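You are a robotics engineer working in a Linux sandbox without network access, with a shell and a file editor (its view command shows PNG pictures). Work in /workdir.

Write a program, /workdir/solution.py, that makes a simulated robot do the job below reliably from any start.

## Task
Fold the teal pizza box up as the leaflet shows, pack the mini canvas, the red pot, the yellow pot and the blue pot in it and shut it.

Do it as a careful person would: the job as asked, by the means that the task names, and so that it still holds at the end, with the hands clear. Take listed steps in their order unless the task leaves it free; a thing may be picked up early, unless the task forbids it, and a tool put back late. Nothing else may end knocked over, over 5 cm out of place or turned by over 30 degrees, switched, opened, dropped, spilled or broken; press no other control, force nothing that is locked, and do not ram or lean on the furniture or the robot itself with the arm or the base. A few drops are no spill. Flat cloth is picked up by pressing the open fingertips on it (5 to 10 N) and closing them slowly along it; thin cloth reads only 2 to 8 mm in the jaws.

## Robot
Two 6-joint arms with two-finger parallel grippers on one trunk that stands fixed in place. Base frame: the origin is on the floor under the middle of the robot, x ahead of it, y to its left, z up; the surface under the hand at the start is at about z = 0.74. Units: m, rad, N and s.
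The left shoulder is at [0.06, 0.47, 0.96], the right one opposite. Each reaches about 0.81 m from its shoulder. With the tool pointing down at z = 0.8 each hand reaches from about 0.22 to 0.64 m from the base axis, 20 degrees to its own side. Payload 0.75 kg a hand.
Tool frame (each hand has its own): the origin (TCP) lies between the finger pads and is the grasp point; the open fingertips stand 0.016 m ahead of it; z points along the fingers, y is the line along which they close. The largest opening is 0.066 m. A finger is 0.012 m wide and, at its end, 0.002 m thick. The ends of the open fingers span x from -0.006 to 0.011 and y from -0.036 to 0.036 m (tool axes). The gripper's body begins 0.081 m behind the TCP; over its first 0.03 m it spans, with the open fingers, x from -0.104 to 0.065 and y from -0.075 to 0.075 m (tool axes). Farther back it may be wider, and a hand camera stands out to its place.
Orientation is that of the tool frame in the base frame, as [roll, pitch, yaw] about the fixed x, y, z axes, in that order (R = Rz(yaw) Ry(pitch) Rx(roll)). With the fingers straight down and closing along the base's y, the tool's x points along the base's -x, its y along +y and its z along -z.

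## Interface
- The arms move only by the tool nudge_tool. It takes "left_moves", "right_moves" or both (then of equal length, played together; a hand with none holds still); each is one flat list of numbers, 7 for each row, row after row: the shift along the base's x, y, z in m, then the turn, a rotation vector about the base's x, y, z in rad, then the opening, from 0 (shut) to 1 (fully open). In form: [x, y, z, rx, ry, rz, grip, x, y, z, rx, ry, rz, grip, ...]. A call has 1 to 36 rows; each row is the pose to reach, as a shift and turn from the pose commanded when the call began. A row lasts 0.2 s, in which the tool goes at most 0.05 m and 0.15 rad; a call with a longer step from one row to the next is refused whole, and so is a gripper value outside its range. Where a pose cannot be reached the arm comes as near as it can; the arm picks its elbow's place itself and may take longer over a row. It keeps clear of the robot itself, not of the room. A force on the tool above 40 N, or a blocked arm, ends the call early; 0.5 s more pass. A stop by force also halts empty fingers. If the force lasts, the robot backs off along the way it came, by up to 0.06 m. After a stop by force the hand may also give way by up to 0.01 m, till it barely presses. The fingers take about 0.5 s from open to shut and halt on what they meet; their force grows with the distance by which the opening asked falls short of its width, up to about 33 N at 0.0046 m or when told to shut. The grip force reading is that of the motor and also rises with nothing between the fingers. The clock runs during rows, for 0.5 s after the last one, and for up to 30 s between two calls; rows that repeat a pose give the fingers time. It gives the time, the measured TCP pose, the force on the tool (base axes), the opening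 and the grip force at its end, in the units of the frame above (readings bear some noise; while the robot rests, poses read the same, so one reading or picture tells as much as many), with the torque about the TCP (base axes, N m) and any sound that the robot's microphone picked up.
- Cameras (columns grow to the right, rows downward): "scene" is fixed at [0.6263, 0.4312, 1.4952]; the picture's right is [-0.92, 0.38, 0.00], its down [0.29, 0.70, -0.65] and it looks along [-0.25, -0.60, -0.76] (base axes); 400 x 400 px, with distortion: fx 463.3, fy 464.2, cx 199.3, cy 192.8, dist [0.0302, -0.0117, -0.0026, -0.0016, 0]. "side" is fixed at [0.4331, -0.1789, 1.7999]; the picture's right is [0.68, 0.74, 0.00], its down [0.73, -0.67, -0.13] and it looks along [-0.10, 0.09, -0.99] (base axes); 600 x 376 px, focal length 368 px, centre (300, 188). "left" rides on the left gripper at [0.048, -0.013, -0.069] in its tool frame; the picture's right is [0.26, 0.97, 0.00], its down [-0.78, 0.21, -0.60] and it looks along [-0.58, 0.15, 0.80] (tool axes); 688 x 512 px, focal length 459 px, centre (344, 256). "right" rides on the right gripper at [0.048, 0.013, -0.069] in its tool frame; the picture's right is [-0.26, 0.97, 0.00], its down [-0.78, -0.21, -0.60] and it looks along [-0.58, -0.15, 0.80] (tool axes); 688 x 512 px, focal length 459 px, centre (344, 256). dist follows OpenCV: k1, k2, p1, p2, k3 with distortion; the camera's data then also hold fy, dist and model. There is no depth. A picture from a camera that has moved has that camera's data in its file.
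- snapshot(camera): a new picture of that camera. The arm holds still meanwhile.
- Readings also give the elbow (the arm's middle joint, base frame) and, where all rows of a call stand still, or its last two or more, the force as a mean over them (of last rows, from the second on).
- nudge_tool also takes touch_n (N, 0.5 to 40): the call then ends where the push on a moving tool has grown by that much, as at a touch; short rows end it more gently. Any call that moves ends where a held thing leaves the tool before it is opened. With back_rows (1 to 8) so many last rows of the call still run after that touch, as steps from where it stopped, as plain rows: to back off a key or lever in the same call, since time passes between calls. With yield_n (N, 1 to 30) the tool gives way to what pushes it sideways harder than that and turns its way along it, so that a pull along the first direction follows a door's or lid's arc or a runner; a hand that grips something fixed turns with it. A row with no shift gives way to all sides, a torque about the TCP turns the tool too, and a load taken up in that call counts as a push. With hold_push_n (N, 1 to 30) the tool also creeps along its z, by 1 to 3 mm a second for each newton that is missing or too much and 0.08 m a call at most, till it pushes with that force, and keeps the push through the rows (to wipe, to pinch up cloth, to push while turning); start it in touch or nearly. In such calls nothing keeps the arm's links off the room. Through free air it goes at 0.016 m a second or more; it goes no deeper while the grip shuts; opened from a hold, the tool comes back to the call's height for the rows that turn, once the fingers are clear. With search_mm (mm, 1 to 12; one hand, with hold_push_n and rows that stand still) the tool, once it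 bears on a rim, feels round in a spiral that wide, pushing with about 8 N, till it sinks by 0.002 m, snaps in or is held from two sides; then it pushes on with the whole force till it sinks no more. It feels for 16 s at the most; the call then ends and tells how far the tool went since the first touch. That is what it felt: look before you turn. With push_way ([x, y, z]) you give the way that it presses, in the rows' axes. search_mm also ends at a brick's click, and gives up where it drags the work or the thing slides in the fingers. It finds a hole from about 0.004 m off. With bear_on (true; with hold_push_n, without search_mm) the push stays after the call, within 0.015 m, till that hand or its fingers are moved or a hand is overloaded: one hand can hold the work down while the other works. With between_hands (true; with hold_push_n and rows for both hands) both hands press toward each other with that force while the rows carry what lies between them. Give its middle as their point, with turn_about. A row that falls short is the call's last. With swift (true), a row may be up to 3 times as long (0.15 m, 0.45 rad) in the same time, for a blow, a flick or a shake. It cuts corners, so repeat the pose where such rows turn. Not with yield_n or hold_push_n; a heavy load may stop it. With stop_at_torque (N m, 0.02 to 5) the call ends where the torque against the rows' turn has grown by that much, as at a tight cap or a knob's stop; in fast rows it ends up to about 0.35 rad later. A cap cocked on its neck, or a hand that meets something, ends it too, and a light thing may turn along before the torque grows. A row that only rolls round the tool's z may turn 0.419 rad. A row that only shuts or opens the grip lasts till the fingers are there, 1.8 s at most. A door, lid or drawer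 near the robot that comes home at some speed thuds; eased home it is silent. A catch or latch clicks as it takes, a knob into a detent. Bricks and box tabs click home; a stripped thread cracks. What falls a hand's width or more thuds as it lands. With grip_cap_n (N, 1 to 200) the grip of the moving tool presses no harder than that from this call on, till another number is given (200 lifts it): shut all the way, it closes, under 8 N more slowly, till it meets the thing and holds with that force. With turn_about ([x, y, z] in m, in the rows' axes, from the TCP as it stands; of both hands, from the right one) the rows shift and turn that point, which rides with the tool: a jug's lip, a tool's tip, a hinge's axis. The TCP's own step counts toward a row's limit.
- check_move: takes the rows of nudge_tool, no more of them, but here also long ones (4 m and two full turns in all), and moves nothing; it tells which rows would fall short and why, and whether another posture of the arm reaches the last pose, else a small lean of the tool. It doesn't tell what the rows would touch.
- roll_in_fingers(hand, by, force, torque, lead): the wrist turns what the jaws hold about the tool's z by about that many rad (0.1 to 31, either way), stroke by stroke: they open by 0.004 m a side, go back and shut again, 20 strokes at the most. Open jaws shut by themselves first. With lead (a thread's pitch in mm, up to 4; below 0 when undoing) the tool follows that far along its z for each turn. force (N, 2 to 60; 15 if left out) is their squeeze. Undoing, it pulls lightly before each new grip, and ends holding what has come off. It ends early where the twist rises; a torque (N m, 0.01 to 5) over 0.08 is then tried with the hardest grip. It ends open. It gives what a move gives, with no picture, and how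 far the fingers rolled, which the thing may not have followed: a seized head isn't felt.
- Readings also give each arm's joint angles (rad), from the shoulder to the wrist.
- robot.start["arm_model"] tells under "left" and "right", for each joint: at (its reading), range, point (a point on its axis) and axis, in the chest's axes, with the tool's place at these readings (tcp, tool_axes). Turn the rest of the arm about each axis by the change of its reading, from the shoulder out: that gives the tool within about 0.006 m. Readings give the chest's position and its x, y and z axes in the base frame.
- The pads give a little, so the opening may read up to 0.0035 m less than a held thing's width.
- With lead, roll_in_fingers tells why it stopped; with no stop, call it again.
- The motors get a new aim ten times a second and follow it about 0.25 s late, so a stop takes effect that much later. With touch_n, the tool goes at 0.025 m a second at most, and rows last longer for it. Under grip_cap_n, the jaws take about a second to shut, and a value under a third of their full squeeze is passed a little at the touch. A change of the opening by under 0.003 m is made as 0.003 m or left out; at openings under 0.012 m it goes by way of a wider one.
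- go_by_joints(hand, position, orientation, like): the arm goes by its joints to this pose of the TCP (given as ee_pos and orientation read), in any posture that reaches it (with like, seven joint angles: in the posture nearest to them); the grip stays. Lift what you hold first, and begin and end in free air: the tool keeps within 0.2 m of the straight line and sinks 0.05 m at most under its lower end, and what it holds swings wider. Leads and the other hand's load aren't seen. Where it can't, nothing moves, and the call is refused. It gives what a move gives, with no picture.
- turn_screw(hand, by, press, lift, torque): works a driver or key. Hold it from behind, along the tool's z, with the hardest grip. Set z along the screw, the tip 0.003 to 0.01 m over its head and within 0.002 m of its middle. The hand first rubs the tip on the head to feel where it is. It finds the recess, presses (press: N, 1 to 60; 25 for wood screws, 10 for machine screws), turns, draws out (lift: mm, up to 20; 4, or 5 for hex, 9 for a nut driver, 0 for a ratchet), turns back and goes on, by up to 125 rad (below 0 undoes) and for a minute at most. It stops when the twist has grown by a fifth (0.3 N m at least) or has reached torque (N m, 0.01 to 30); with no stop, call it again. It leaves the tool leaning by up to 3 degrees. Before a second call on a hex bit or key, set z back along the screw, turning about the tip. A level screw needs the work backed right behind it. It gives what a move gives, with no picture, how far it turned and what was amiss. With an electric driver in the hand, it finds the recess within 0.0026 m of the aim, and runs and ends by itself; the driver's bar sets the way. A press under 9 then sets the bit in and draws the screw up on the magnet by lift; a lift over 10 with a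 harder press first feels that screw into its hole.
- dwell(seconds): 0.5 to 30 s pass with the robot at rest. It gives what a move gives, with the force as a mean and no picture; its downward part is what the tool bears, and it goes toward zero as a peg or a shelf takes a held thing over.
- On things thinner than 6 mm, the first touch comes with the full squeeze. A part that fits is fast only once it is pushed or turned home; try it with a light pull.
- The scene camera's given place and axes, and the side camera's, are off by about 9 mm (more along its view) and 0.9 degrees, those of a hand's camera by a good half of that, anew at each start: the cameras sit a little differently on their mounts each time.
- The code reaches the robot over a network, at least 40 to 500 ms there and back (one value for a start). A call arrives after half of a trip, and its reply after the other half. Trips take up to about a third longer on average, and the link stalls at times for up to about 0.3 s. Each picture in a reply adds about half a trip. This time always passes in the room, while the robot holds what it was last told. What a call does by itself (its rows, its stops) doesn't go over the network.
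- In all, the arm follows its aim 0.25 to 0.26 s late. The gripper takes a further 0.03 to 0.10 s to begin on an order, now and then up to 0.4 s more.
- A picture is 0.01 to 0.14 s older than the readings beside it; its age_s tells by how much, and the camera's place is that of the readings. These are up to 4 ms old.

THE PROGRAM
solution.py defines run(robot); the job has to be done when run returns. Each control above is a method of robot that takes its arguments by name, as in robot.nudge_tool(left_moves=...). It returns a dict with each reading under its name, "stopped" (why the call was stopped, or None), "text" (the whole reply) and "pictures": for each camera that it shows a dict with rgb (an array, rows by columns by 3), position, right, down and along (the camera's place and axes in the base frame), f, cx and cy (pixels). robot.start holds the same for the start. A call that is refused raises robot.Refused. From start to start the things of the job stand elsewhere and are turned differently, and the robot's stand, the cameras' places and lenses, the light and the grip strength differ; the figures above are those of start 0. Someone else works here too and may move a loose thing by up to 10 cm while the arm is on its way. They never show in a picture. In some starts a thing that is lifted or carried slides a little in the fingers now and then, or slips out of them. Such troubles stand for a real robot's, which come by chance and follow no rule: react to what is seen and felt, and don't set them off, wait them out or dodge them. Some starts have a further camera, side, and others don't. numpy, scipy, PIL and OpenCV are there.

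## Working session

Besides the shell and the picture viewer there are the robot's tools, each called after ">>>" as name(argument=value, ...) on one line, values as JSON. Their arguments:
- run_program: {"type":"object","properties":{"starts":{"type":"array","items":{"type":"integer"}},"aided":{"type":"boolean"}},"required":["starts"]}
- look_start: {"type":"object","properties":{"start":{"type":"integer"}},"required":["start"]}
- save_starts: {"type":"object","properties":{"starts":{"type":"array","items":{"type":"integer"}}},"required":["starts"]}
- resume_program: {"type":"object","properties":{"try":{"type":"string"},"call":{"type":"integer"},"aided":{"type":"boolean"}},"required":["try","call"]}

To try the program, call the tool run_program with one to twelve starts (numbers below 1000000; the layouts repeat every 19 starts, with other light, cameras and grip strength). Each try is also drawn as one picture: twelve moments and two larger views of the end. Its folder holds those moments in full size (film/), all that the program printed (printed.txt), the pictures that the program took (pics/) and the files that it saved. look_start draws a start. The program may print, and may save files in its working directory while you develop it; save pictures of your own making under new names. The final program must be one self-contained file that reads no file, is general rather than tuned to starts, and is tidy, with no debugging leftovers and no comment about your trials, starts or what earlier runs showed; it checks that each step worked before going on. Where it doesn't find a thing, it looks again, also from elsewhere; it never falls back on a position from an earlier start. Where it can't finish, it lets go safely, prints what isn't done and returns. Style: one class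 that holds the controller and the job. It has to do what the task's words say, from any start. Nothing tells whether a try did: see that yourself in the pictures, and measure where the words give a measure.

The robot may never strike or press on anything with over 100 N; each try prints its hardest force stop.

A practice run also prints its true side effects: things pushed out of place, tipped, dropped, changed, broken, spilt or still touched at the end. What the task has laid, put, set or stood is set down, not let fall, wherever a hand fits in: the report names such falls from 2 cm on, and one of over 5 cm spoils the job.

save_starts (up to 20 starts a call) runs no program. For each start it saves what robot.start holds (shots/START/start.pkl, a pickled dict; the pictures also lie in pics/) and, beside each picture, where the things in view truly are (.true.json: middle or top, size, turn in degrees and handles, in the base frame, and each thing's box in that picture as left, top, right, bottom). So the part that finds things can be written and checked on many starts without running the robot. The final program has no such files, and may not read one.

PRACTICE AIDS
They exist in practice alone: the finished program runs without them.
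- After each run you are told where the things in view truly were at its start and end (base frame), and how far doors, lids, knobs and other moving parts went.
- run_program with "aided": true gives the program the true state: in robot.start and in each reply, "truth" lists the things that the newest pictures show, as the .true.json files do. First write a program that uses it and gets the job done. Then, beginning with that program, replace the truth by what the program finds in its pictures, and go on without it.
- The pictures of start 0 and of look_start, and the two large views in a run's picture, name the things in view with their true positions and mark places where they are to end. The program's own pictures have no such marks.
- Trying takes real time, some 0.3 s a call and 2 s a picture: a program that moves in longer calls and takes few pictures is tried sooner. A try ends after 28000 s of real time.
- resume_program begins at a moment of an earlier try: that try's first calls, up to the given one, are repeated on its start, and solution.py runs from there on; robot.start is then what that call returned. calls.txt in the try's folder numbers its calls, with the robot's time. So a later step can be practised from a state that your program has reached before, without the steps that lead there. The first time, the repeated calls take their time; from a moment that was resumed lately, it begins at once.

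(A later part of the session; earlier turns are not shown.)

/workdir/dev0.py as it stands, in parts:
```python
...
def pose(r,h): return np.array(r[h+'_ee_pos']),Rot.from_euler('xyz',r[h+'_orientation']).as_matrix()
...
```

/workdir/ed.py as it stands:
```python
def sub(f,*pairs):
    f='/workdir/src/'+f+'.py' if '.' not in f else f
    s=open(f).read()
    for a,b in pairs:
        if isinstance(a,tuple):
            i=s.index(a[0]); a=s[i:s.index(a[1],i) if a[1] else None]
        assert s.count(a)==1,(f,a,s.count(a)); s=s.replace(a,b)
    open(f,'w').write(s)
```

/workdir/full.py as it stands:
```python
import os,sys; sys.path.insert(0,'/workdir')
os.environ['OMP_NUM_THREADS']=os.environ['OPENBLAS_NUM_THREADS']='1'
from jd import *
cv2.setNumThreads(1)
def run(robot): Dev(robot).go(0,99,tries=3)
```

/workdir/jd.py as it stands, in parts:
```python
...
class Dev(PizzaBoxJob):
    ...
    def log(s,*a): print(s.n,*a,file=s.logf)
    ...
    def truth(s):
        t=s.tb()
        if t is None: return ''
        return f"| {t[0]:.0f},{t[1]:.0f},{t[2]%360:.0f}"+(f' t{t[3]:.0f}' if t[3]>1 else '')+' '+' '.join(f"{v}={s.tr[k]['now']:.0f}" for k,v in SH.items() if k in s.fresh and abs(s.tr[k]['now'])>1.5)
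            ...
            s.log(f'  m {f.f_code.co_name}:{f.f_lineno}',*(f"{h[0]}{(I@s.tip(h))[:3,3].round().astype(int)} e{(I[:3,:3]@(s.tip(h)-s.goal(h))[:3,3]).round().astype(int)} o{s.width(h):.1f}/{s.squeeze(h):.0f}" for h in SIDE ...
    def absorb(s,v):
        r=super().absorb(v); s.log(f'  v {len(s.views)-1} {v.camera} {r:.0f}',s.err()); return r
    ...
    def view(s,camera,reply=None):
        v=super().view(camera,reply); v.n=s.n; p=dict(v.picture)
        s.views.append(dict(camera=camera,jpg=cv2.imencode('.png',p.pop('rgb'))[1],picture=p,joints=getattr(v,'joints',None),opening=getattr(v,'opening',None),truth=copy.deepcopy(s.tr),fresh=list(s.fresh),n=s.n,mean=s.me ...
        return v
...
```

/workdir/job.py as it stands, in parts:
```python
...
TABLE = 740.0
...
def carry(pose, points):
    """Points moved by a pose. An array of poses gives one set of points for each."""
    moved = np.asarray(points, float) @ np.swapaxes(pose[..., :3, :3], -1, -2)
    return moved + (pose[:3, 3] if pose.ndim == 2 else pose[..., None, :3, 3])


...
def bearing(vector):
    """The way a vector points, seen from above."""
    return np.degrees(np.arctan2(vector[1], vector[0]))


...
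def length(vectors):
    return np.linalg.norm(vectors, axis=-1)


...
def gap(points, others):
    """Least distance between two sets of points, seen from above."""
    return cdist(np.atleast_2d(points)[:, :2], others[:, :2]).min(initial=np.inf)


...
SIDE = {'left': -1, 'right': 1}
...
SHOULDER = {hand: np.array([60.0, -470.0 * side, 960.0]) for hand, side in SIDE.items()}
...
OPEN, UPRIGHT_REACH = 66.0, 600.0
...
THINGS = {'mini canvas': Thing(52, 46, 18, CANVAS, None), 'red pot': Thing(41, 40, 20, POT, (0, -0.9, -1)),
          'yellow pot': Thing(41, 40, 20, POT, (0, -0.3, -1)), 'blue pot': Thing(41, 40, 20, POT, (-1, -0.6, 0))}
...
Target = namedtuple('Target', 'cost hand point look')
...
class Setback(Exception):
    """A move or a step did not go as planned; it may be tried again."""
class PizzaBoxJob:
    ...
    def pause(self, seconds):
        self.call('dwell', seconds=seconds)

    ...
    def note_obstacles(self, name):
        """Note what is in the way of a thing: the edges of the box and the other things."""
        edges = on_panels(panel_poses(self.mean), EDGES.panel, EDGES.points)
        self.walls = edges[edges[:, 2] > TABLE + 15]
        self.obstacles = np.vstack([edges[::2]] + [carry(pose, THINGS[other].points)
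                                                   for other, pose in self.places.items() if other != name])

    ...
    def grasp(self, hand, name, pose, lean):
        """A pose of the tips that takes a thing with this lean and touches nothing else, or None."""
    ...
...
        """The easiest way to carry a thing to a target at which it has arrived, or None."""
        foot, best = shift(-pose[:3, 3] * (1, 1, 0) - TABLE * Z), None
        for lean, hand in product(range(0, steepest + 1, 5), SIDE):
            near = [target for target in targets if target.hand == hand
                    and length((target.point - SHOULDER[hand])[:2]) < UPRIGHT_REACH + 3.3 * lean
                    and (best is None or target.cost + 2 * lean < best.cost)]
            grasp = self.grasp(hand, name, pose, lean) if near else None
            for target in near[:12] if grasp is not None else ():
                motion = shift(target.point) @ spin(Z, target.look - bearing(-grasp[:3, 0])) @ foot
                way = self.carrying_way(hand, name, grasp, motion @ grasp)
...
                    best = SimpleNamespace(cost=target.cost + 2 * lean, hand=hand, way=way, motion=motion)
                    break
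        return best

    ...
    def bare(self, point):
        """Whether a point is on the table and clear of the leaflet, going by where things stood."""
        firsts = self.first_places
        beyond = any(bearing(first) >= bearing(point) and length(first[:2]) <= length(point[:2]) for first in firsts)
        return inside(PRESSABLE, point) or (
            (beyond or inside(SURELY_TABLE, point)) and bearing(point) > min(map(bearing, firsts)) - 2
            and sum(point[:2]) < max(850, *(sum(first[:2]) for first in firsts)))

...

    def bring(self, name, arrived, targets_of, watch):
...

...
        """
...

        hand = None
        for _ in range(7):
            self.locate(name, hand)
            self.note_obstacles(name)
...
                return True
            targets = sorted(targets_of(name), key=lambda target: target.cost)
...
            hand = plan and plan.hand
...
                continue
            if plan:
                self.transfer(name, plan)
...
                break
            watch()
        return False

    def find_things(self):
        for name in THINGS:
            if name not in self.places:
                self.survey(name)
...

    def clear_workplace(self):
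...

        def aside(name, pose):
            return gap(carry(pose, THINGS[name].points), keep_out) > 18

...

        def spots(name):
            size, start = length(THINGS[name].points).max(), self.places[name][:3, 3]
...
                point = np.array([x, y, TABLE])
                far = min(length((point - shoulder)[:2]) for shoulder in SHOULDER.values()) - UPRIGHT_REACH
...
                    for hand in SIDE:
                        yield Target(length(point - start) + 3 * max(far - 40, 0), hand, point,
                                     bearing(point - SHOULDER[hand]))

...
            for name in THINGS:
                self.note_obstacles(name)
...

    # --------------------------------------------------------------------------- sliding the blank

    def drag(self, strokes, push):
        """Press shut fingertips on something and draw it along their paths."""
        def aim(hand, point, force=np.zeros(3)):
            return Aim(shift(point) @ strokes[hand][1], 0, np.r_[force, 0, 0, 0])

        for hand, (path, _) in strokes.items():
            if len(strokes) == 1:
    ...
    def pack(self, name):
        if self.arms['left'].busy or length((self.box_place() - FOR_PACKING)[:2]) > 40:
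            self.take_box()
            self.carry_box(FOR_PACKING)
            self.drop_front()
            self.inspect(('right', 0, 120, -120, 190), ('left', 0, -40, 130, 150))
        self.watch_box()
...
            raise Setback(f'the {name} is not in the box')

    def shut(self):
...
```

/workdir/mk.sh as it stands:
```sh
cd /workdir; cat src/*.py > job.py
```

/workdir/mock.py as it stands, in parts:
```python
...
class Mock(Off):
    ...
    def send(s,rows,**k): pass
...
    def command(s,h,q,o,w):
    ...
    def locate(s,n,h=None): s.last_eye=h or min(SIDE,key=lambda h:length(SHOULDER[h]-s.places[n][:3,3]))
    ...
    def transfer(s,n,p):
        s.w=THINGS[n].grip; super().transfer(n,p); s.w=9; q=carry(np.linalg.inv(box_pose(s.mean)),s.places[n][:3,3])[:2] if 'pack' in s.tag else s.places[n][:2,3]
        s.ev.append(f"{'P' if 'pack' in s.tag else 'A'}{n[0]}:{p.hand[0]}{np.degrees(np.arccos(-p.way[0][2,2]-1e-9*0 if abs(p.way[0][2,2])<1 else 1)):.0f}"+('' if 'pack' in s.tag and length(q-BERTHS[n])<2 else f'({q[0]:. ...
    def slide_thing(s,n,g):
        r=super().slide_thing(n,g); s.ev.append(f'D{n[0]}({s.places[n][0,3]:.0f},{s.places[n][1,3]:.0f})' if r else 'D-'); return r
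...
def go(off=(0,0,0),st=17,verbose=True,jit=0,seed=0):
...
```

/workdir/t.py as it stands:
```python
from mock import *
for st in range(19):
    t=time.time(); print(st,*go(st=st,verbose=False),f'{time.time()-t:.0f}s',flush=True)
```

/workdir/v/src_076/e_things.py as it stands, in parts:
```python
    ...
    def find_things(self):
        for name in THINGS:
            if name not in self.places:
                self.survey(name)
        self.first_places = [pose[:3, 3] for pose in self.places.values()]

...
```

```bash
cd /workdir; python - <<'E'
from ed import sub
sub('e_things',
("""    def plan_carry(self, name, pose, targets, steepest=40):
        \"\"\"The easiest way to carry a thing to one of these targets, or None.\"\"\"""","""    def plan_carry(self, name, pose, targets, arrived, steepest=40):
        \"\"\"The easiest way to carry a thing to a target at which it has arrived, or None.\"\"\""""),
("""                if way:
                    best""","""                if way and arrived(name, motion @ pose):
                    best"""),
(("    def bring(self, name, arrived","    def find_things(self):"),'''    def bring(self, name, arrived, targets_of, watch):
        """Move a thing till it has arrived, and tell whether it has.

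        If it can't be carried as it lies, it is first slid to where it can.
        """
        def good(steepest, pose):
            return arrived(name, pose) or self.plan_carry(name, pose, targets, arrived, steepest)

        hand = None
        for _ in range(7):
            self.locate(name, hand)
            self.note_obstacles(name)
            if arrived(name, self.places[name]):
                return True
            targets = sorted(targets_of(name), key=lambda target: target.cost)
            plan = self.plan_carry(name, self.places[name], targets, arrived)
            hand = plan and plan.hand
            if plan and hand != self.last_eye:
                continue
            if plan:
                self.transfer(name, plan)
            elif not any(self.slide_thing(name, partial(good, steepest)) for steepest in (20, 40)):
                break
            watch()
        return False

'''),
(("        def aside(name, pose):","    # --------------------------------------------------------------------------- sliding the blank"),'''        def aside(name, pose):
            return gap(carry(pose, THINGS[name].points), keep_out) > 18

        def ready(name, pose):
            return aside(name, pose) and any(self.grasp(hand, name, pose, lean) is not None
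                                             for hand, lean in product(SIDE, (10, 25)))

        def spots(name):
            size, start = length(THINGS[name].points).max(), self.places[name][:3, 3]
            for x, y in product(range(300, 670, 15), range(-120, 400, 15)):
                point = np.array([x, y, TABLE])
                far = min(length((point - shoulder)[:2]) for shoulder in SHOULDER.values()) - UPRIGHT_REACH
                if (far < 75 and self.bare(point) and gap(point, self.obstacles) > size + 22
                        and gap(point, keep_out) > size + 28):
                    for hand in SIDE:
                        yield Target(length(point - start) + 3 * max(far - 40, 0), hand, point,
                                     bearing(point - SHOULDER[hand]))

        self.find_things()
        for wanted in (ready, ready, aside):
            for name in THINGS:
                self.note_obstacles(name)
                if not wanted(name, self.places[name]):
                    self.bring(name, wanted, spots, lambda: None)
        if not all(aside(*item) for item in self.places.items()):
            raise Setback('a thing stays in the way of the blank')

'''),
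("        self.first_places = [pose[:3, 3] for pose in self.places.values()]","        self.first_places = self.first_places or [pose[:3, 3] for pose in self.places.values()]"))
sub('g_end',("        self.bring(name, partial(self.packed, name), self.berths, self.watch_box)\n","""        if not self.bring(name, self.packed, self.berths, self.watch_box):
            raise Setback(f'the {name} is not in the box')
"""))
sub('/workdir/mock.py',("    def settle(s,*h): pass","    def settle(s,*h): s.sounds='click'"))
E
sh mk.sh; python t.py
```

```text
0 Dm(542,-131) Am:r20(615,-120) Ay:l0(525,180) Ab:l10(600,180) Pm:r20 Pr:l20 Py:l0 Pb:l10 2s
1 Pm:l0 Pr:l15 Py:l0 Pb:l0 2s
2 Ar:l15(570,105) Ab:l15(615,150) Pm:l0 Pr:l15 Py:l0 Pb:l15 2s
3 Am:l35(600,120) Ar:l0(510,180) Ab:l0(555,225) Pm:l20 Pr:l15 Py:r20 Pb:l0 2s
4 Pm:l0 Pr:l15 Py:l0 Pb:l0 2s
5 Pm:l0 Pr:l15 Py:l0 Pb:l0 2s
6 Dm(522,138) Am:l0(525,210) Ar:l15(570,105) Pm:l0 Pr:l15 Py:r20 Pb:l10 3s
7 Dm(599,227) Ar:l20(585,105) Ay:l35(525,180) Ab:l25(645,150) Pm:l0 Pr:l15 Py:l0 Pb:l25(26,-34) 3s
8 Am:r30(615,-120) Ar:l0(525,180) Dy(569,-209) Pm:r20 Pr:l15 Py:r20 Pb:l20 3s
9 Pm:l0 Pr:l15 Py:l0 Pb:l0 2s
10 Ay:l0(525,180) Ab:l10(570,120) Pm:l15 Pr:l15 Py:l0 Pb:l10 2s
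11 Pm:l0 Pr:l15 Py:l0 Pb:l0 2s
12 Dm(539,121) Am:l0(555,180) Ar:l20(585,90) Dy(548,46) Ay:l20(615,225) Ab:l25(630,135) Pm:l0 Pr:l20 Py:l5 Pb:l25(26,-34) 3s
13 Dm(604,229) Ay:r20(600,-105) Ab:l30(570,105) Pm:l5 Pr:l15 Py:r20 Pb:l15 3s
14 Pm:l0 Pr:l15 Py:l0 Pb:l0 2s
15 Pm:l0 Pr:l15 Py:l0 Pb:l0 2s
16 Ar:l0(525,180) Ay:l35(600,75) Pm:l20 Pr:l15 Py:l25 Pb:r15 2s
17 Pm:l0 Pr:l15 Py:l0 Pb:l0 2s
18 Pm:l0 Pr:l15 Py:l0 Pb:l0 2s
```

```bash
cd /workdir; cat > t.py <<'E'
from mock import *
import sys
for seed in (1,2,3):
  for st in range(19):
    t=time.time(); r=go(st=st,verbose=False,jit=25,seed=seed*100+st)
    if any(len(x)>25 or x=='D-' for x in r): print(seed,st,*r,f'{time.time()-t:.0f}s',flush=True)
E
python t.py; python mock.py
```

```text
1 6 D- D- Ar:l0(480,210) D- D- D- D- Pr:l15 Py:r20 Pb:l5 packing the mini canvas: the mini canvas is not in the box 7s
1 7 Dm(592,207) Ar:l20(585,105) Ay:l30(645,135) D- D- D- D- D- D- Pm:l5(27,6) Pr:l15 Py:l25 D- D- making room: a thing stays in the way of the blank packing the blue pot: the blue pot is not in the box 6s
2 0 D- Dm(523,-48) Am:l35(540,195) Ay:l0(600,240) Ab:l15(630,180) Pm:l0 Pr:l15 Py:l0 Pb:l15 4s
3 7 Am:l30(630,180) Ar:l25(585,105) Ay:l30(540,165) D- D- D- D- D- D- Pm:l15(3,30) Pr:l15(-36,-36) Py:l0(14,-46) D- D- making room: a thing stays in the way of the blank packing the blue pot: the blue pot is not in the box 5s
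raising the sides           l rows   74 margins [2.16 0.44 0.83 2.48 0.72 1.51] leaf 316 beam 128 xmax 566 zbody 67
raising the sides           r rows  244 margins [1.97 0.2  0.62 1.76 0.47 2.06] leaf 74 beam -3 xmax 600 zbody 18
turning the front ears in   l rows  201 margins [1.98 0.16 0.49 3.05 0.71 0.25] leaf 265 beam 34 xmax 556 zbody 129
turning the front ears in   r rows  126 margins [1.98 0.56 1.11 2.02 0.45 0.27] leaf 139 beam 19 xmax 459 zbody 59
locking the front wall      l rows  195 margins [2.09 0.39 0.69 1.11 0.44 1.81] leaf 286 beam 52 xmax 530 zbody 44
locking the front wall      r rows  162 margins [1.98 0.52 1.04 2.15 0.44 0.41] leaf 136 beam 19 xmax 463 zbody 59
turning the back ears in    l rows   67 margins [2.11 0.36 0.84 3.05 0.87 2.13] leaf 274 beam 113 xmax 507 zbody 118
turning the back ears in    r rows  202 margins [2.04 0.39 0.9  2.37 0.61 0.24] leaf 128 beam 22 xmax 571 zbody 109
raising the lid             l rows   59 margins [2.11 0.37 0.94 2.24 0.76 2.13] leaf 274 beam 105 xmax 555 zbody 59
raising the lid             r rows  107 margins [2.12 0.43 0.35 1.72 0.28 1.88] leaf 90 beam 89 xmax 505 zbody 184
folding the wings           l rows    9 margins [2.22 0.38 0.95 2.75 0.84 2.49] leaf 276 beam 140 xmax 546 zbody 96
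folding the wings           r rows  134 margins [1.4  0.67 0.64 1.87 0.4  1.96] leaf -22 beam 72 xmax 634 zbody 167
folding the flap            l rows    9 margins [2.21 0.37 0.94 2.78 0.85 2.47] leaf 274 beam 139 xmax 545 zbody 98
folding the flap            r rows   66 margins [2.15 0.41 0.45 1.36 0.07 1.79] leaf 41 beam 24 xmax 467 zbody 104
packing the mini canvas     l rows  109 margins [2.06 0.19 0.53 3.05 0.74 2.05] leaf 258 beam 81 xmax 680 zbody 101
packing the mini canvas     r rows   17 margins [2.17 0.91 1.2  2.86 0.49 2.04] leaf 194 beam 115 xmax 459 zbody 273
packing the red pot         l rows   72 margins [2.2  0.06 0.34 2.82 0.28 2.  ] leaf 219 beam 111 xmax 561 zbody 82
packing the yellow pot      l rows   59 margins [2.22 0.15 0.44 3.05 0.68 2.04] leaf 236 beam 90 xmax 541 zbody 101
packing the blue pot        l rows   57 margins [2.16 0.38 0.79 3.05 0.53 2.05] leaf 297 beam 6 xmax 513 zbody 101
shutting the box            l rows  139 margins [2.2  0.37 0.78 2.   0.81 2.05] leaf 274 beam 122 xmax 567 zbody 69
shutting the box            r rows  108 margins [2.07 0.57 0.45 1.32 0.47 1.54] leaf 10 beam 1 xmax 498 zbody 32
['Pm:l0', 'Pr:l15', 'Py:l0', 'Pb:l0']
```

```bash
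cd /workdir; python - <<'E'
from ed import sub
sub('e_things',(("                if (far < 75 and self.bare(point)","        self.find_things()\n        for wanted"),'''                if far > 120 or not self.bare(point):
                    continue
                lack = max(size + 22 - gap(point, self.obstacles), size + 28 - gap(point, keep_out), 0)
                cost = length(point - start) + 3 * max(far - 40, 0) + 20 * (lack + max(far - 75, 0))
                for hand in SIDE if lack < 10 else ():
                    yield Target(cost, hand, point, bearing(point - SHOULDER[hand]))

'''),("for x, y in product(range(300, 670, 15), range(-120, 400, 15)):","for x, y in product(range(300, 680, 10), range(-120, 400, 10)):"))
sub('/workdir/jd.py',("cv2.imencode('.png',p.pop('rgb'))[1]","cv2.imencode('.jpg',p.pop('rgb'),[cv2.IMWRITE_JPEG_QUALITY,96])[1]"),
("    def absorb(s,v):","""    def pause(s,t):
        super().pause(t); s.log(f'  m pause:{sys._getframe(1).f_code.co_name}',s.truth())
    def transfer(s,n,p):
        s.log('  T',n,p.hand,p.way[0][:3,3].round(),p.way[-1][:3,3].round(),f'lean {np.degrees(np.arccos(min(1,-p.way[0][2,2]))):.0f}'); super().transfer(n,p)
    def absorb(s,v):"""))
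E
sh mk.sh; sed -i 's/for seed in (1,2,3)/for seed in (0,1,2,3)/; s/jit=25/jit=25*(seed>0)/' t.py; python t.py; cp full.py solution.py
```

```text
1 6 D- D- Ar:l0(470,220) D- D- D- D- Pr:l15 Py:r20 Pb:l5 packing the mini canvas: the mini canvas is not in the box 7s
```

>>> run_program(starts=[133,134,135,136,137,138,139,140,141,145,146,147], aided=true)

```text
start 133: the program ran to its end; ended at 957 s after 502 calls; force stops 0; side effects: none; picture: runs/080_start133/film.png
truly, at the start (base frame, m): teal pizza box middle [0.285, -0.173, 0.741], turned 147.0 degrees; mini canvas middle [0.594, -0.101, 0.749], turned 26.0 degrees; teal pizza box inside top [0.284, -0.174, 0.743], turned 147.0 degrees; red pot middle [0.593, 0.11, 0.75], turned -42.0 degrees; yellow pot middle [0.407, 0.128, 0.75], turned 27.0 degrees; blue pot middle [0.509, 0.05, 0.75], turned -168.0 degrees; teal pizza box right front ear middle [0.256, -0.013, 0.741], turned to -0.0 degrees (shut 90.0, open 0.0); teal pizza box left side middle [0.378, -0.235, 0.741], turned to 0.0 degrees (shut 90.0, open 0.0); teal pizza box front wall middle [0.349, -0.075, 0.741], turned to -0.0 degrees (shut 90.0, open 0.0); teal pizza box inner wall middle [0.381, -0.027, 0.741], turned to 0.0 degrees (shut 90.0, open 0.0); teal pizza box back wall middle [0.22, -0.271, 0.741], turned to -0.0 degrees (shut 90.0, open 0.0); teal pizza box right side middle [0.191, -0.111, 0.741], turned to 0.0 degrees (shut 90.0, open 0.0); teal pizza box wall top middle [0.365, -0.051, 0.741], turned to -0.0 degrees (shut 90.0, open 0.0); teal pizza box left front ear middle [0.443, -0.136, 0.741], turned to -0.0 degrees (shut 90.0, open 0.0); teal pizza box left back ear middle [0.314, -0.332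, 0.741], turned to 0.0 degrees (shut 90.0, open 0.0); teal pizza box lid middle [0.159, -0.365, 0.741], turned to 0.0 degrees (shut 90.0, open 0.0)
truly, at the end (base frame, m): teal pizza box middle [0.364, -0.021, 0.742], turned -179.0 degrees; mini canvas middle [0.616, -0.121, 0.749], turned -59.0 degrees; teal pizza box inside top [0.364, -0.023, 0.743], turned -179.0 degrees; red pot middle [0.593, 0.11, 0.75], turned -42.0 degrees; yellow pot middle [0.522, 0.167, 0.75], turned 39.0 degrees; blue pot middle [0.581, 0.178, 0.75], turned -154.0 degrees; teal pizza box right lid wing middle [0.266, -0.255, 0.742], turned to 0.1 degrees (shut 90.0, open 0.0); teal pizza box lid middle [0.367, -0.251, 0.741], turned to 0.0 degrees (shut 90.0, open 0.0); teal pizza box right back ear middle [0.277, -0.139, 0.767], turned to -0.7 degrees (shut 90.0, open 0.0); teal pizza box inner wall middle [0.363, 0.092, 0.797], turned to 70.2 degrees (shut 90.0, open 0.0); teal pizza box wall top middle [0.362, 0.11, 0.778], turned to 30.1 degrees (shut 90.0, open 0.0); teal pizza box lid flap middle [0.369, -0.358, 0.742], turned to 0.0 degrees (shut 90.0, open 0.0); teal pizza box back wall middle [0.366, -0.139, 0.742], turned to -0.0 degrees (shut 90.0, open 0.0); teal pizza box front wall middle [0.363, 0.09, 0.758], turned to 40.6 degrees (shut 90.0, open 0.0); teal pizza box left lid wing middle [0.469, -0.253, 0.742], turned to 0.3 degrees (shut 90.0, open 0.0); teal pizza box right front ear middle [0.303, 0.07, 0.77], turned to 81.8 degrees (shut 90.0, open 0.0)
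truly, parts that move: teal pizza box right front ear turns from 90 (shut) to 0 (open) degrees: -0 at the start, -13.2 to 149.7 on the way, 81.8 at the end; teal pizza box left side turns from 90 (shut) to 0 (open) degrees: 0 at the start, 0 to 145.3 on the way, 86.1 at the end; teal pizza box front wall turns from 90 (shut) to 0 (open) degrees: -0 at the start, -0.1 to 91.3 on the way, 40.6 at the end; teal pizza box inner wall turns from 90 (shut) to 0 (open) degrees: 0 at the start, -0.5 to 121.1 on the way, 70.2 at the end; teal pizza box back wall turns from 90 (shut) to 0 (open) degrees: -0 at the start, -0.3 to 1.8 on the way, -0 at the end; teal pizza box right side turns from 90 (shut) to 0 (open) degrees: 0 at the start, 0 to 142.5 on the way, 84.6 at the end; teal pizza box wall top turns from 90 (shut) to 0 (open) degrees: -0 at the start, -0.5 to 63.8 on the way, 30.1 at the end; teal pizza box left front ear turns from 90 (shut) to 0 (open) degrees: -0 at the start, -20.3 to 148.4 on the way, 87.5 at the end
FAILED 7 ['7:392:the tabs have not clicked', '7:443:the front wall is not in the jaws', '7:492:the tabs have not clicked'] | 364,-21,181 Rs=85 Rfe=82 Lfe=88 Lbe=-7 fw=41 top=30 iw=70

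start 134: the program ran to its end; ended at 1363 s after 615 calls; force stops 0; side effects: none; picture: runs/080_start134/film.png
truly, at the start (base frame, m): teal pizza box middle [0.4, -0.052, 0.741], turned -169.0 degrees; mini canvas middle [0.441, 0.362, 0.749], turned 84.0 degrees; teal pizza box inside top [0.4, -0.054, 0.743], turned -169.0 degrees; red pot middle [0.559, 0.237, 0.75], turned 165.0 degrees; yellow pot middle [0.314, 0.322, 0.75], turned -98.0 degrees; blue pot middle [0.449, 0.219, 0.75], turned -108.0 degrees; teal pizza box right side middle [0.29, -0.075, 0.741], turned to 0.0 degrees (shut 90.0, open 0.0); teal pizza box right front ear middle [0.267, 0.04, 0.741], turned to -0.0 degrees (shut 90.0, open 0.0); teal pizza box front wall middle [0.376, 0.063, 0.741], turned to -0.0 degrees (shut 90.0, open 0.0); teal pizza box wall top middle [0.371, 0.091, 0.741], turned to -0.0 degrees (shut 90.0, open 0.0); teal pizza box inner wall middle [0.365, 0.119, 0.741], turned to 0.0 degrees (shut 90.0, open 0.0); teal pizza box right back ear middle [0.313, -0.189, 0.741], turned to 0.0 degrees (shut 90.0, open 0.0); teal pizza box back wall middle [0.423, -0.167, 0.741], turned to -0.0 degrees (shut 90.0, open 0.0); teal pizza box left side middle [0.51, -0.03, 0.741], turned to 0.0 degrees (shut 90.0, open 0.0); teal pizza box left front ear middle [0.486, 0.085, 0.741], turned to -0.0 degrees (shut 90.0, open 0.0); teal pizza box left back ear middle [0.533, -0.145, 0.741], turned to 0.0 degrees (shut 90.0, open 0.0)
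truly, at the end (base frame, m): teal pizza box middle [0.4, 0.001, 0.741], turned 166.0 degrees; mini canvas middle [0.367, -0.021, 0.752], turned -11.0 degrees; teal pizza box inside top [0.4, -0.001, 0.743], turned 166.0 degrees; red pot middle [0.427, -0.041, 0.753], turned 102.0 degrees; yellow pot middle [0.44, 0.029, 0.753], turned -170.0 degrees; blue pot middle [0.377, 0.051, 0.753], turned -178.0 degrees; teal pizza box wall top middle [0.421, 0.087, 0.793], turned to 78.3 degrees (shut 90.0, open 0.0); teal pizza box back wall middle [0.378, -0.089, 0.767], turned to 89.1 degrees (shut 90.0, open 0.0); teal pizza box right back ear middle [0.323, -0.072, 0.767], turned to 89.5 degrees (shut 90.0, open 0.0); teal pizza box left back ear middle [0.436, -0.099, 0.767], turned to 89.5 degrees (shut 90.0, open 0.0); teal pizza box front wall middle [0.421, 0.09, 0.767], turned to 89.6 degrees (shut 90.0, open 0.0); teal pizza box inner wall middle [0.42, 0.083, 0.769], turned to 100.7 degrees (shut 90.0, open 0.0); teal pizza box lid flap middle [0.419, 0.079, 0.765], turned to 86.9 degrees (shut 90.0, open 0.0); teal pizza box right side middle [0.316, 0.021, 0.767], turned to 89.6 degrees (shut 90.0, open 0.0); teal pizza box left front ear middle [0.476, 0.073, 0.767], turned to 89.6 degrees (shut 90.0, open 0.0); teal pizza box right lid wing middle [0.319, 0.017, 0.769], turned to 88.0 degrees (shut 90.0, open 0.0)
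truly, parts that move: teal pizza box right side turns from 90 (shut) to 0 (open) degrees: 0 at the start, 0 to 144.2 on the way, 89.6 at the end; teal pizza box right front ear turns from 90 (shut) to 0 (open) degrees: -0 at the start, -17.8 to 149.6 on the way, 89.6 at the end; teal pizza box front wall turns from 90 (shut) to 0 (open) degrees: -0 at the start, -0.1 to 91 on the way, 89.6 at the end; teal pizza box wall top turns from 90 (shut) to 0 (open) degrees: -0 at the start, -0.5 to 83.8 on the way, 78.3 at the end; teal pizza box inner wall turns from 90 (shut) to 0 (open) degrees: 0 at the start, 0 to 108.8 on the way, 100.7 at the end; teal pizza box right back ear turns from 90 (shut) to 0 (open) degrees: 0 at the start, -18.1 to 149.8 on the way, 89.5 at the end; teal pizza box back wall turns from 90 (shut) to 0 (open) degrees: -0 at the start, -1.4 to 90.5 on the way, 89.1 at the end; teal pizza box left side turns from 90 (shut) to 0 (open) degrees: 0 at the start, 0 to 145 on the way, 89.6 at the end
[] | 400,1,166 Rs=90 Lfe=90 Rbe=90 Lbe=90 fw=90 top=78 iw=101 bw=89 Rw=88 flap=87

start 135: the program ran to its end; ended at 1527 s after 794 calls; force stops 2, the hardest at 54 N; side effects: none; picture: runs/080_start135/film.png
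truly, at the start (base frame, m): teal pizza box middle [0.31, -0.181, 0.741], turned 157.0 degrees; mini canvas middle [0.603, 0.239, 0.749], turned -50.0 degrees; teal pizza box inside top [0.309, -0.182, 0.743], turned 157.0 degrees; red pot middle [0.365, 0.129, 0.75], turned 47.0 degrees; yellow pot middle [0.526, 0.153, 0.75], turned 160.0 degrees; blue pot middle [0.455, 0.03, 0.75], turned -26.0 degrees; teal pizza box inner wall middle [0.38, -0.021, 0.741], turned to 0.0 degrees (shut 90.0, open 0.0); teal pizza box wall top middle [0.368, -0.047, 0.741], turned to -0.0 degrees (shut 90.0, open 0.0); teal pizza box right front ear middle [0.254, -0.028, 0.741], turned to -0.0 degrees (shut 90.0, open 0.0); teal pizza box right side middle [0.207, -0.136, 0.741], turned to 0.0 degrees (shut 90.0, open 0.0); teal pizza box front wall middle [0.357, -0.073, 0.741], turned to -0.0 degrees (shut 90.0, open 0.0); teal pizza box left front ear middle [0.46, -0.118, 0.741], turned to -0.0 degrees (shut 90.0, open 0.0); teal pizza box left side middle [0.413, -0.226, 0.741], turned to 0.0 degrees (shut 90.0, open 0.0); teal pizza box back wall middle [0.263, -0.288, 0.741], turned to -0.0 degrees (shut 90.0, open 0.0); teal pizza box left back ear middle [0.366, -0.333, 0.741], turned to 0.0 degrees (shut 90.0, open 0.0); teal pizza box lid middle [0.219, -0.391, 0.741], turned to 0.0 degrees (shut 90.0, open 0.0)
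truly, at the end (base frame, m): teal pizza box middle [0.427, 0.098, 0.741], turned 165.0 degrees; mini canvas middle [0.392, 0.068, 0.752], turned 166.0 degrees; teal pizza box inside top [0.427, 0.096, 0.743], turned 165.0 degrees; red pot middle [0.454, 0.048, 0.753], turned 21.0 degrees; yellow pot middle [0.468, 0.122, 0.753], turned 85.0 degrees; blue pot middle [0.403, 0.146, 0.753], turned -83.0 degrees; teal pizza box right front ear middle [0.394, 0.198, 0.767], turned to 89.6 degrees (shut 90.0, open 0.0); teal pizza box wall top middle [0.449, 0.183, 0.792], turned to 90.8 degrees (shut 90.0, open 0.0); teal pizza box right side middle [0.343, 0.12, 0.767], turned to 89.4 degrees (shut 90.0, open 0.0); teal pizza box front wall middle [0.45, 0.187, 0.767], turned to 89.4 degrees (shut 90.0, open 0.0); teal pizza box inner wall middle [0.449, 0.18, 0.767], turned to 88.4 degrees (shut 90.0, open 0.0); teal pizza box right lid wing middle [0.321, 0.023, 0.869], turned to 86.6 degrees (shut 90.0, open 0.0); teal pizza box lid flap middle [0.403, 0.007, 0.957], turned to 74.5 degrees (shut 90.0, open 0.0); teal pizza box lid middle [0.397, -0.018, 0.867], turned to 44.1 degrees (shut 90.0, open 0.0); teal pizza box left front ear middle [0.505, 0.169, 0.767], turned to 89.6 degrees (shut 90.0, open 0.0); teal pizza box left lid wing middle [0.482, -0.02, 0.869], turned to 86.6 degrees (shut 90.0, open 0.0)
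truly, parts that move: teal pizza box inner wall turns from 90 (shut) to 0 (open) degrees: 0 at the start, -0.3 to 108.3 on the way, 88.4 at the end; teal pizza box wall top turns from 90 (shut) to 0 (open) degrees: -0 at the start, -0.5 to 98 on the way, 90.8 at the end; teal pizza box right front ear turns from 90 (shut) to 0 (open) degrees: -0 at the start, -26.8 to 149.6 on the way, 89.6 at the end; teal pizza box right side turns from 90 (shut) to 0 (open) degrees: 0 at the start, 0 to 147.5 on the way, 89.4 at the end; teal pizza box front wall turns from 90 (shut) to 0 (open) degrees: -0 at the start, -0.1 to 90.7 on the way, 89.4 at the end; teal pizza box left front ear turns from 90 (shut) to 0 (open) degrees: -0 at the start, -19.2 to 149.5 on the way, 89.6 at the end; teal pizza box left side turns from 90 (shut) to 0 (open) degrees: 0 at the start, 0 to 144.8 on the way, 89.4 at the end; teal pizza box back wall turns from 90 (shut) to 0 (open) degrees: -0 at the start, -1.5 to 90.5 on the way, 49.3 at the end
FAILED 16 ['5:178:stopped in row 1 (right hand): the force on the to', '16:704:the lid is not shut', '16:721:stopped in row 1 (left hand): the force on the too', '16:786:the box is not to be seen'] | 427,98,165 Rs=89 Rfe=90 Lfe=90 fw=89 top=91 iw=88 lid=44 Rw=87 Lw=87 flap=74

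start 136: the program ran to its end; ended at 1007 s after 535 calls; force stops 0; side effects: none; picture: runs/080_start136/film.png
truly, at the start (base frame, m): teal pizza box middle [0.294, -0.192, 0.741], turned 119.0 degrees; mini canvas middle [0.527, 0.007, 0.749], turned -178.0 degrees; teal pizza box inside top [0.293, -0.192, 0.743], turned 119.0 degrees; red pot middle [0.323, 0.09, 0.75], turned -92.0 degrees; yellow pot middle [0.575, -0.098, 0.75], turned 10.0 degrees; blue pot middle [0.437, 0.189, 0.75], turned 14.0 degrees; teal pizza box left front ear middle [0.451, -0.233, 0.741], turned to -0.0 degrees (shut 90.0, open 0.0); teal pizza box right front ear middle [0.343, -0.037, 0.741], turned to -0.0 degrees (shut 90.0, open 0.0); teal pizza box left side middle [0.348, -0.29, 0.741], turned to 0.0 degrees (shut 90.0, open 0.0); teal pizza box front wall middle [0.397, -0.135, 0.741], turned to -0.0 degrees (shut 90.0, open 0.0); teal pizza box wall top middle [0.422, -0.121, 0.741], turned to -0.0 degrees (shut 90.0, open 0.0); teal pizza box inner wall middle [0.447, -0.107, 0.741], turned to 0.0 degrees (shut 90.0, open 0.0); leaflet middle [0.557, -0.502, 0.873], turned -140.0 degrees; teal pizza box right side middle [0.24, -0.093, 0.741], turned to 0.0 degrees (shut 90.0, open 0.0); teal pizza box left back ear middle [0.246, -0.346, 0.741], turned to 0.0 degrees (shut 90.0, open 0.0); teal pizza box back wall middle [0.192, -0.248, 0.741], turned to -0.0 degrees (shut 90.0, open 0.0)
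truly, at the end (base frame, m): teal pizza box middle [0.375, -0.094, 0.742], turned 177.0 degrees; mini canvas middle [0.593, 0.13, 0.749], turned -125.0 degrees; teal pizza box inside top [0.375, -0.095, 0.743], turned 177.0 degrees; red pot middle [0.501, 0.193, 0.75], turned -68.0 degrees; yellow pot middle [0.586, -0.123, 0.75], turned 7.0 degrees; blue pot middle [0.553, 0.231, 0.75], turned 25.0 degrees; teal pizza box right back ear middle [0.28, -0.206, 0.767], turned to -0.8 degrees (shut 90.0, open 0.0); teal pizza box lid middle [0.364, -0.323, 0.741], turned to 0.0 degrees (shut 90.0, open 0.0); teal pizza box right lid wing middle [0.262, -0.321, 0.742], turned to 0.2 degrees (shut 90.0, open 0.0); teal pizza box back wall middle [0.369, -0.211, 0.742], turned to -0.0 degrees (shut 90.0, open 0.0); teal pizza box left back ear middle [0.461, -0.214, 0.767], turned to -5.8 degrees (shut 90.0, open 0.0); teal pizza box right side middle [0.286, -0.09, 0.767], turned to 84.3 degrees (shut 90.0, open 0.0); teal pizza box left lid wing middle [0.466, -0.331, 0.742], turned to 0.4 degrees (shut 90.0, open 0.0); teal pizza box lid flap middle [0.359, -0.43, 0.742], turned to 0.0 degrees (shut 90.0, open 0.0); teal pizza box inner wall middle [0.382, 0.059, 0.781], turned to 43.8 degrees (shut 90.0, open 0.0); teal pizza box left side middle [0.463, -0.098, 0.767], turned to 85.6 degrees (shut 90.0, open 0.0)
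truly, parts that move: teal pizza box left front ear turns from 90 (shut) to 0 (open) degrees: -0 at the start, -18.3 to 149.1 on the way, 87.6 at the end; teal pizza box right front ear turns from 90 (shut) to 0 (open) degrees: -0 at the start, -12.5 to 149.8 on the way, 88.2 at the end; teal pizza box left side turns from 90 (shut) to 0 (open) degrees: 0 at the start, 0 to 144.5 on the way, 85.6 at the end; teal pizza box front wall turns from 90 (shut) to 0 (open) degrees: -0 at the start, -0.1 to 91.6 on the way, 12.6 at the end; teal pizza box wall top turns from 90 (shut) to 0 (open) degrees: -0 at the start, -0.5 to 64.5 on the way, 20.1 at the end; teal pizza box inner wall turns from 90 (shut) to 0 (open) degrees: 0 at the start, 0 to 118.9 on the way, 43.8 at the end; teal pizza box right side turns from 90 (shut) to 0 (open) degrees: 0 at the start, 0 to 142.1 on the way, 84.3 at the end; teal pizza box left back ear turns from 90 (shut) to 0 (open) degrees: 0 at the start, -18.6 to 0.1 on the way, -5.8 at the end
FAILED 7 ['7:454:the tabs have not clicked', '7:492:the tabs have not clicked', '7:527:the tabs have not clicked'] | 375,-94,177 Rs=84 Ls=86 Lbe=-6 iw=44

start 137: the program ran to its end; ended at 1032 s after 536 calls; force stops 0; side effects: none; picture: runs/080_start137/film.png
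truly, at the start (base frame, m): teal pizza box middle [0.495, -0.113, 0.741], turned 179.0 degrees; mini canvas middle [0.603, 0.3, 0.749], turned -88.0 degrees; teal pizza box inside top [0.495, -0.115, 0.743], turned 179.0 degrees; red pot middle [0.546, 0.208, 0.75], turned 152.0 degrees; yellow pot middle [0.446, 0.249, 0.75], turned 116.0 degrees; blue pot middle [0.395, 0.387, 0.75], turned 5.0 degrees; teal pizza box right front ear middle [0.386, 0.006, 0.741], turned to -0.0 degrees (shut 90.0, open 0.0); teal pizza box right side middle [0.383, -0.111, 0.741], turned to 0.0 degrees (shut 90.0, open 0.0); teal pizza box front wall middle [0.498, 0.004, 0.741], turned to -0.0 degrees (shut 90.0, open 0.0); teal pizza box wall top middle [0.498, 0.033, 0.741], turned to -0.0 degrees (shut 90.0, open 0.0); teal pizza box inner wall middle [0.499, 0.061, 0.741], turned to 0.0 degrees (shut 90.0, open 0.0); teal pizza box right back ear middle [0.381, -0.228, 0.741], turned to 0.0 degrees (shut 90.0, open 0.0); teal pizza box back wall middle [0.493, -0.231, 0.741], turned to -0.0 degrees (shut 90.0, open 0.0); teal pizza box left front ear middle [0.61, 0.002, 0.741], turned to -0.0 degrees (shut 90.0, open 0.0); teal pizza box left side middle [0.608, -0.116, 0.741], turned to 0.0 degrees (shut 90.0, open 0.0); teal pizza box right lid wing middle [0.389, -0.344, 0.741], turned to 0.0 degrees (shut 90.0, open 0.0)
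truly, at the end (base frame, m): teal pizza box middle [0.392, -0.005, 0.741], turned 165.0 degrees; mini canvas middle [0.603, 0.3, 0.749], turned -88.0 degrees; teal pizza box inside top [0.392, -0.007, 0.743], turned 165.0 degrees; red pot middle [0.546, 0.208, 0.75], turned 152.0 degrees; yellow pot middle [0.446, 0.249, 0.75], turned 116.0 degrees; blue pot middle [0.395, 0.387, 0.75], turned 5.0 degrees; teal pizza box lid flap middle [0.315, -0.298, 0.863], turned to -20.4 degrees (shut 90.0, open 0.0); teal pizza box lid middle [0.339, -0.207, 0.814], turned to -1.8 degrees (shut 90.0, open 0.0); teal pizza box right lid wing middle [0.261, -0.179, 0.833], turned to 86.7 degrees (shut 90.0, open 0.0); teal pizza box left lid wing middle [0.422, -0.221, 0.833], turned to 84.8 degrees (shut 90.0, open 0.0); teal pizza box back wall middle [0.363, -0.115, 0.756], turned to 33.1 degrees (shut 90.0, open 0.0); teal pizza box right front ear middle [0.359, 0.095, 0.767], turned to 89.6 degrees (shut 90.0, open 0.0); teal pizza box wall top middle [0.415, 0.08, 0.793], turned to 82.7 degrees (shut 90.0, open 0.0); teal pizza box right back ear middle [0.313, -0.077, 0.767], turned to 88.3 degrees (shut 90.0, open 0.0); teal pizza box left back ear middle [0.426, -0.107, 0.767], turned to 86.1 degrees (shut 90.0, open 0.0); teal pizza box front wall middle [0.415, 0.083, 0.767], turned to 89.5 degrees (shut 90.0, open 0.0)
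truly, parts that move: teal pizza box right front ear turns from 90 (shut) to 0 (open) degrees: -0 at the start, -30.8 to 149.9 on the way, 89.6 at the end; teal pizza box right side turns from 90 (shut) to 0 (open) degrees: 0 at the start, 0 to 149 on the way, 89.7 at the end; teal pizza box front wall turns from 90 (shut) to 0 (open) degrees: -0 at the start, -0.1 to 90.6 on the way, 89.5 at the end; teal pizza box wall top turns from 90 (shut) to 0 (open) degrees: -0 at the start, -0.6 to 98.2 on the way, 82.7 at the end; teal pizza box inner wall turns from 90 (shut) to 0 (open) degrees: 0 at the start, 0 to 110.9 on the way, 96.4 at the end; teal pizza box right back ear turns from 90 (shut) to 0 (open) degrees: 0 at the start, -31.3 to 149.7 on the way, 88.3 at the end; teal pizza box back wall turns from 90 (shut) to 0 (open) degrees: -0 at the start, -1.8 to 34.5 on the way, 33.1 at the end; teal pizza box left front ear turns from 90 (shut) to 0 (open) degrees: -0 at the start, -22.3 to 150.2 on the way, 89.6 at the end
FAILED 11 ['11:461:the box is not to be seen', '11:494:the box is not to be seen', '11:527:the box is not to be seen'] | 392,-5,165 Rfe=90 Rbe=88 Lbe=86 fw=90 top=83 bw=33 lid=-2 Rw=87 Lw=85 flap=-20

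start 138: the program ran to its end; ended at 1202 s after 672 calls; force stops 0; side effects: none; picture: runs/080_start138/film.png
truly, at the start (base frame, m): teal pizza box middle [0.48, -0.018, 0.741], turned -160.0 degrees; mini canvas middle [0.558, 0.223, 0.749], turned -177.0 degrees; teal pizza box inside top [0.481, -0.019, 0.743], turned -160.0 degrees; red pot middle [0.631, 0.282, 0.75], turned 92.0 degrees; yellow pot middle [0.459, 0.271, 0.75], turned -7.0 degrees; blue pot middle [0.39, 0.257, 0.75], turned 52.0 degrees; teal pizza box right side middle [0.375, -0.057, 0.741], turned to 0.0 degrees (shut 90.0, open 0.0); teal pizza box right front ear middle [0.334, 0.053, 0.741], turned to -0.0 degrees (shut 90.0, open 0.0); teal pizza box right back ear middle [0.416, -0.166, 0.741], turned to 0.0 degrees (shut 90.0, open 0.0); teal pizza box front wall middle [0.439, 0.092, 0.741], turned to -0.0 degrees (shut 90.0, open 0.0); teal pizza box inner wall middle [0.419, 0.146, 0.741], turned to 0.0 degrees (shut 90.0, open 0.0); teal pizza box wall top middle [0.429, 0.119, 0.741], turned to -0.0 degrees (shut 90.0, open 0.0); teal pizza box back wall middle [0.521, -0.128, 0.741], turned to -0.0 degrees (shut 90.0, open 0.0); teal pizza box left side middle [0.586, 0.022, 0.741], turned to 0.0 degrees (shut 90.0, open 0.0); teal pizza box right lid wing middle [0.466, -0.271, 0.741], turned to 0.0 degrees (shut 90.0, open 0.0); teal pizza box left front ear middle [0.544, 0.132, 0.741], turned to -0.0 degrees (shut 90.0, open 0.0)
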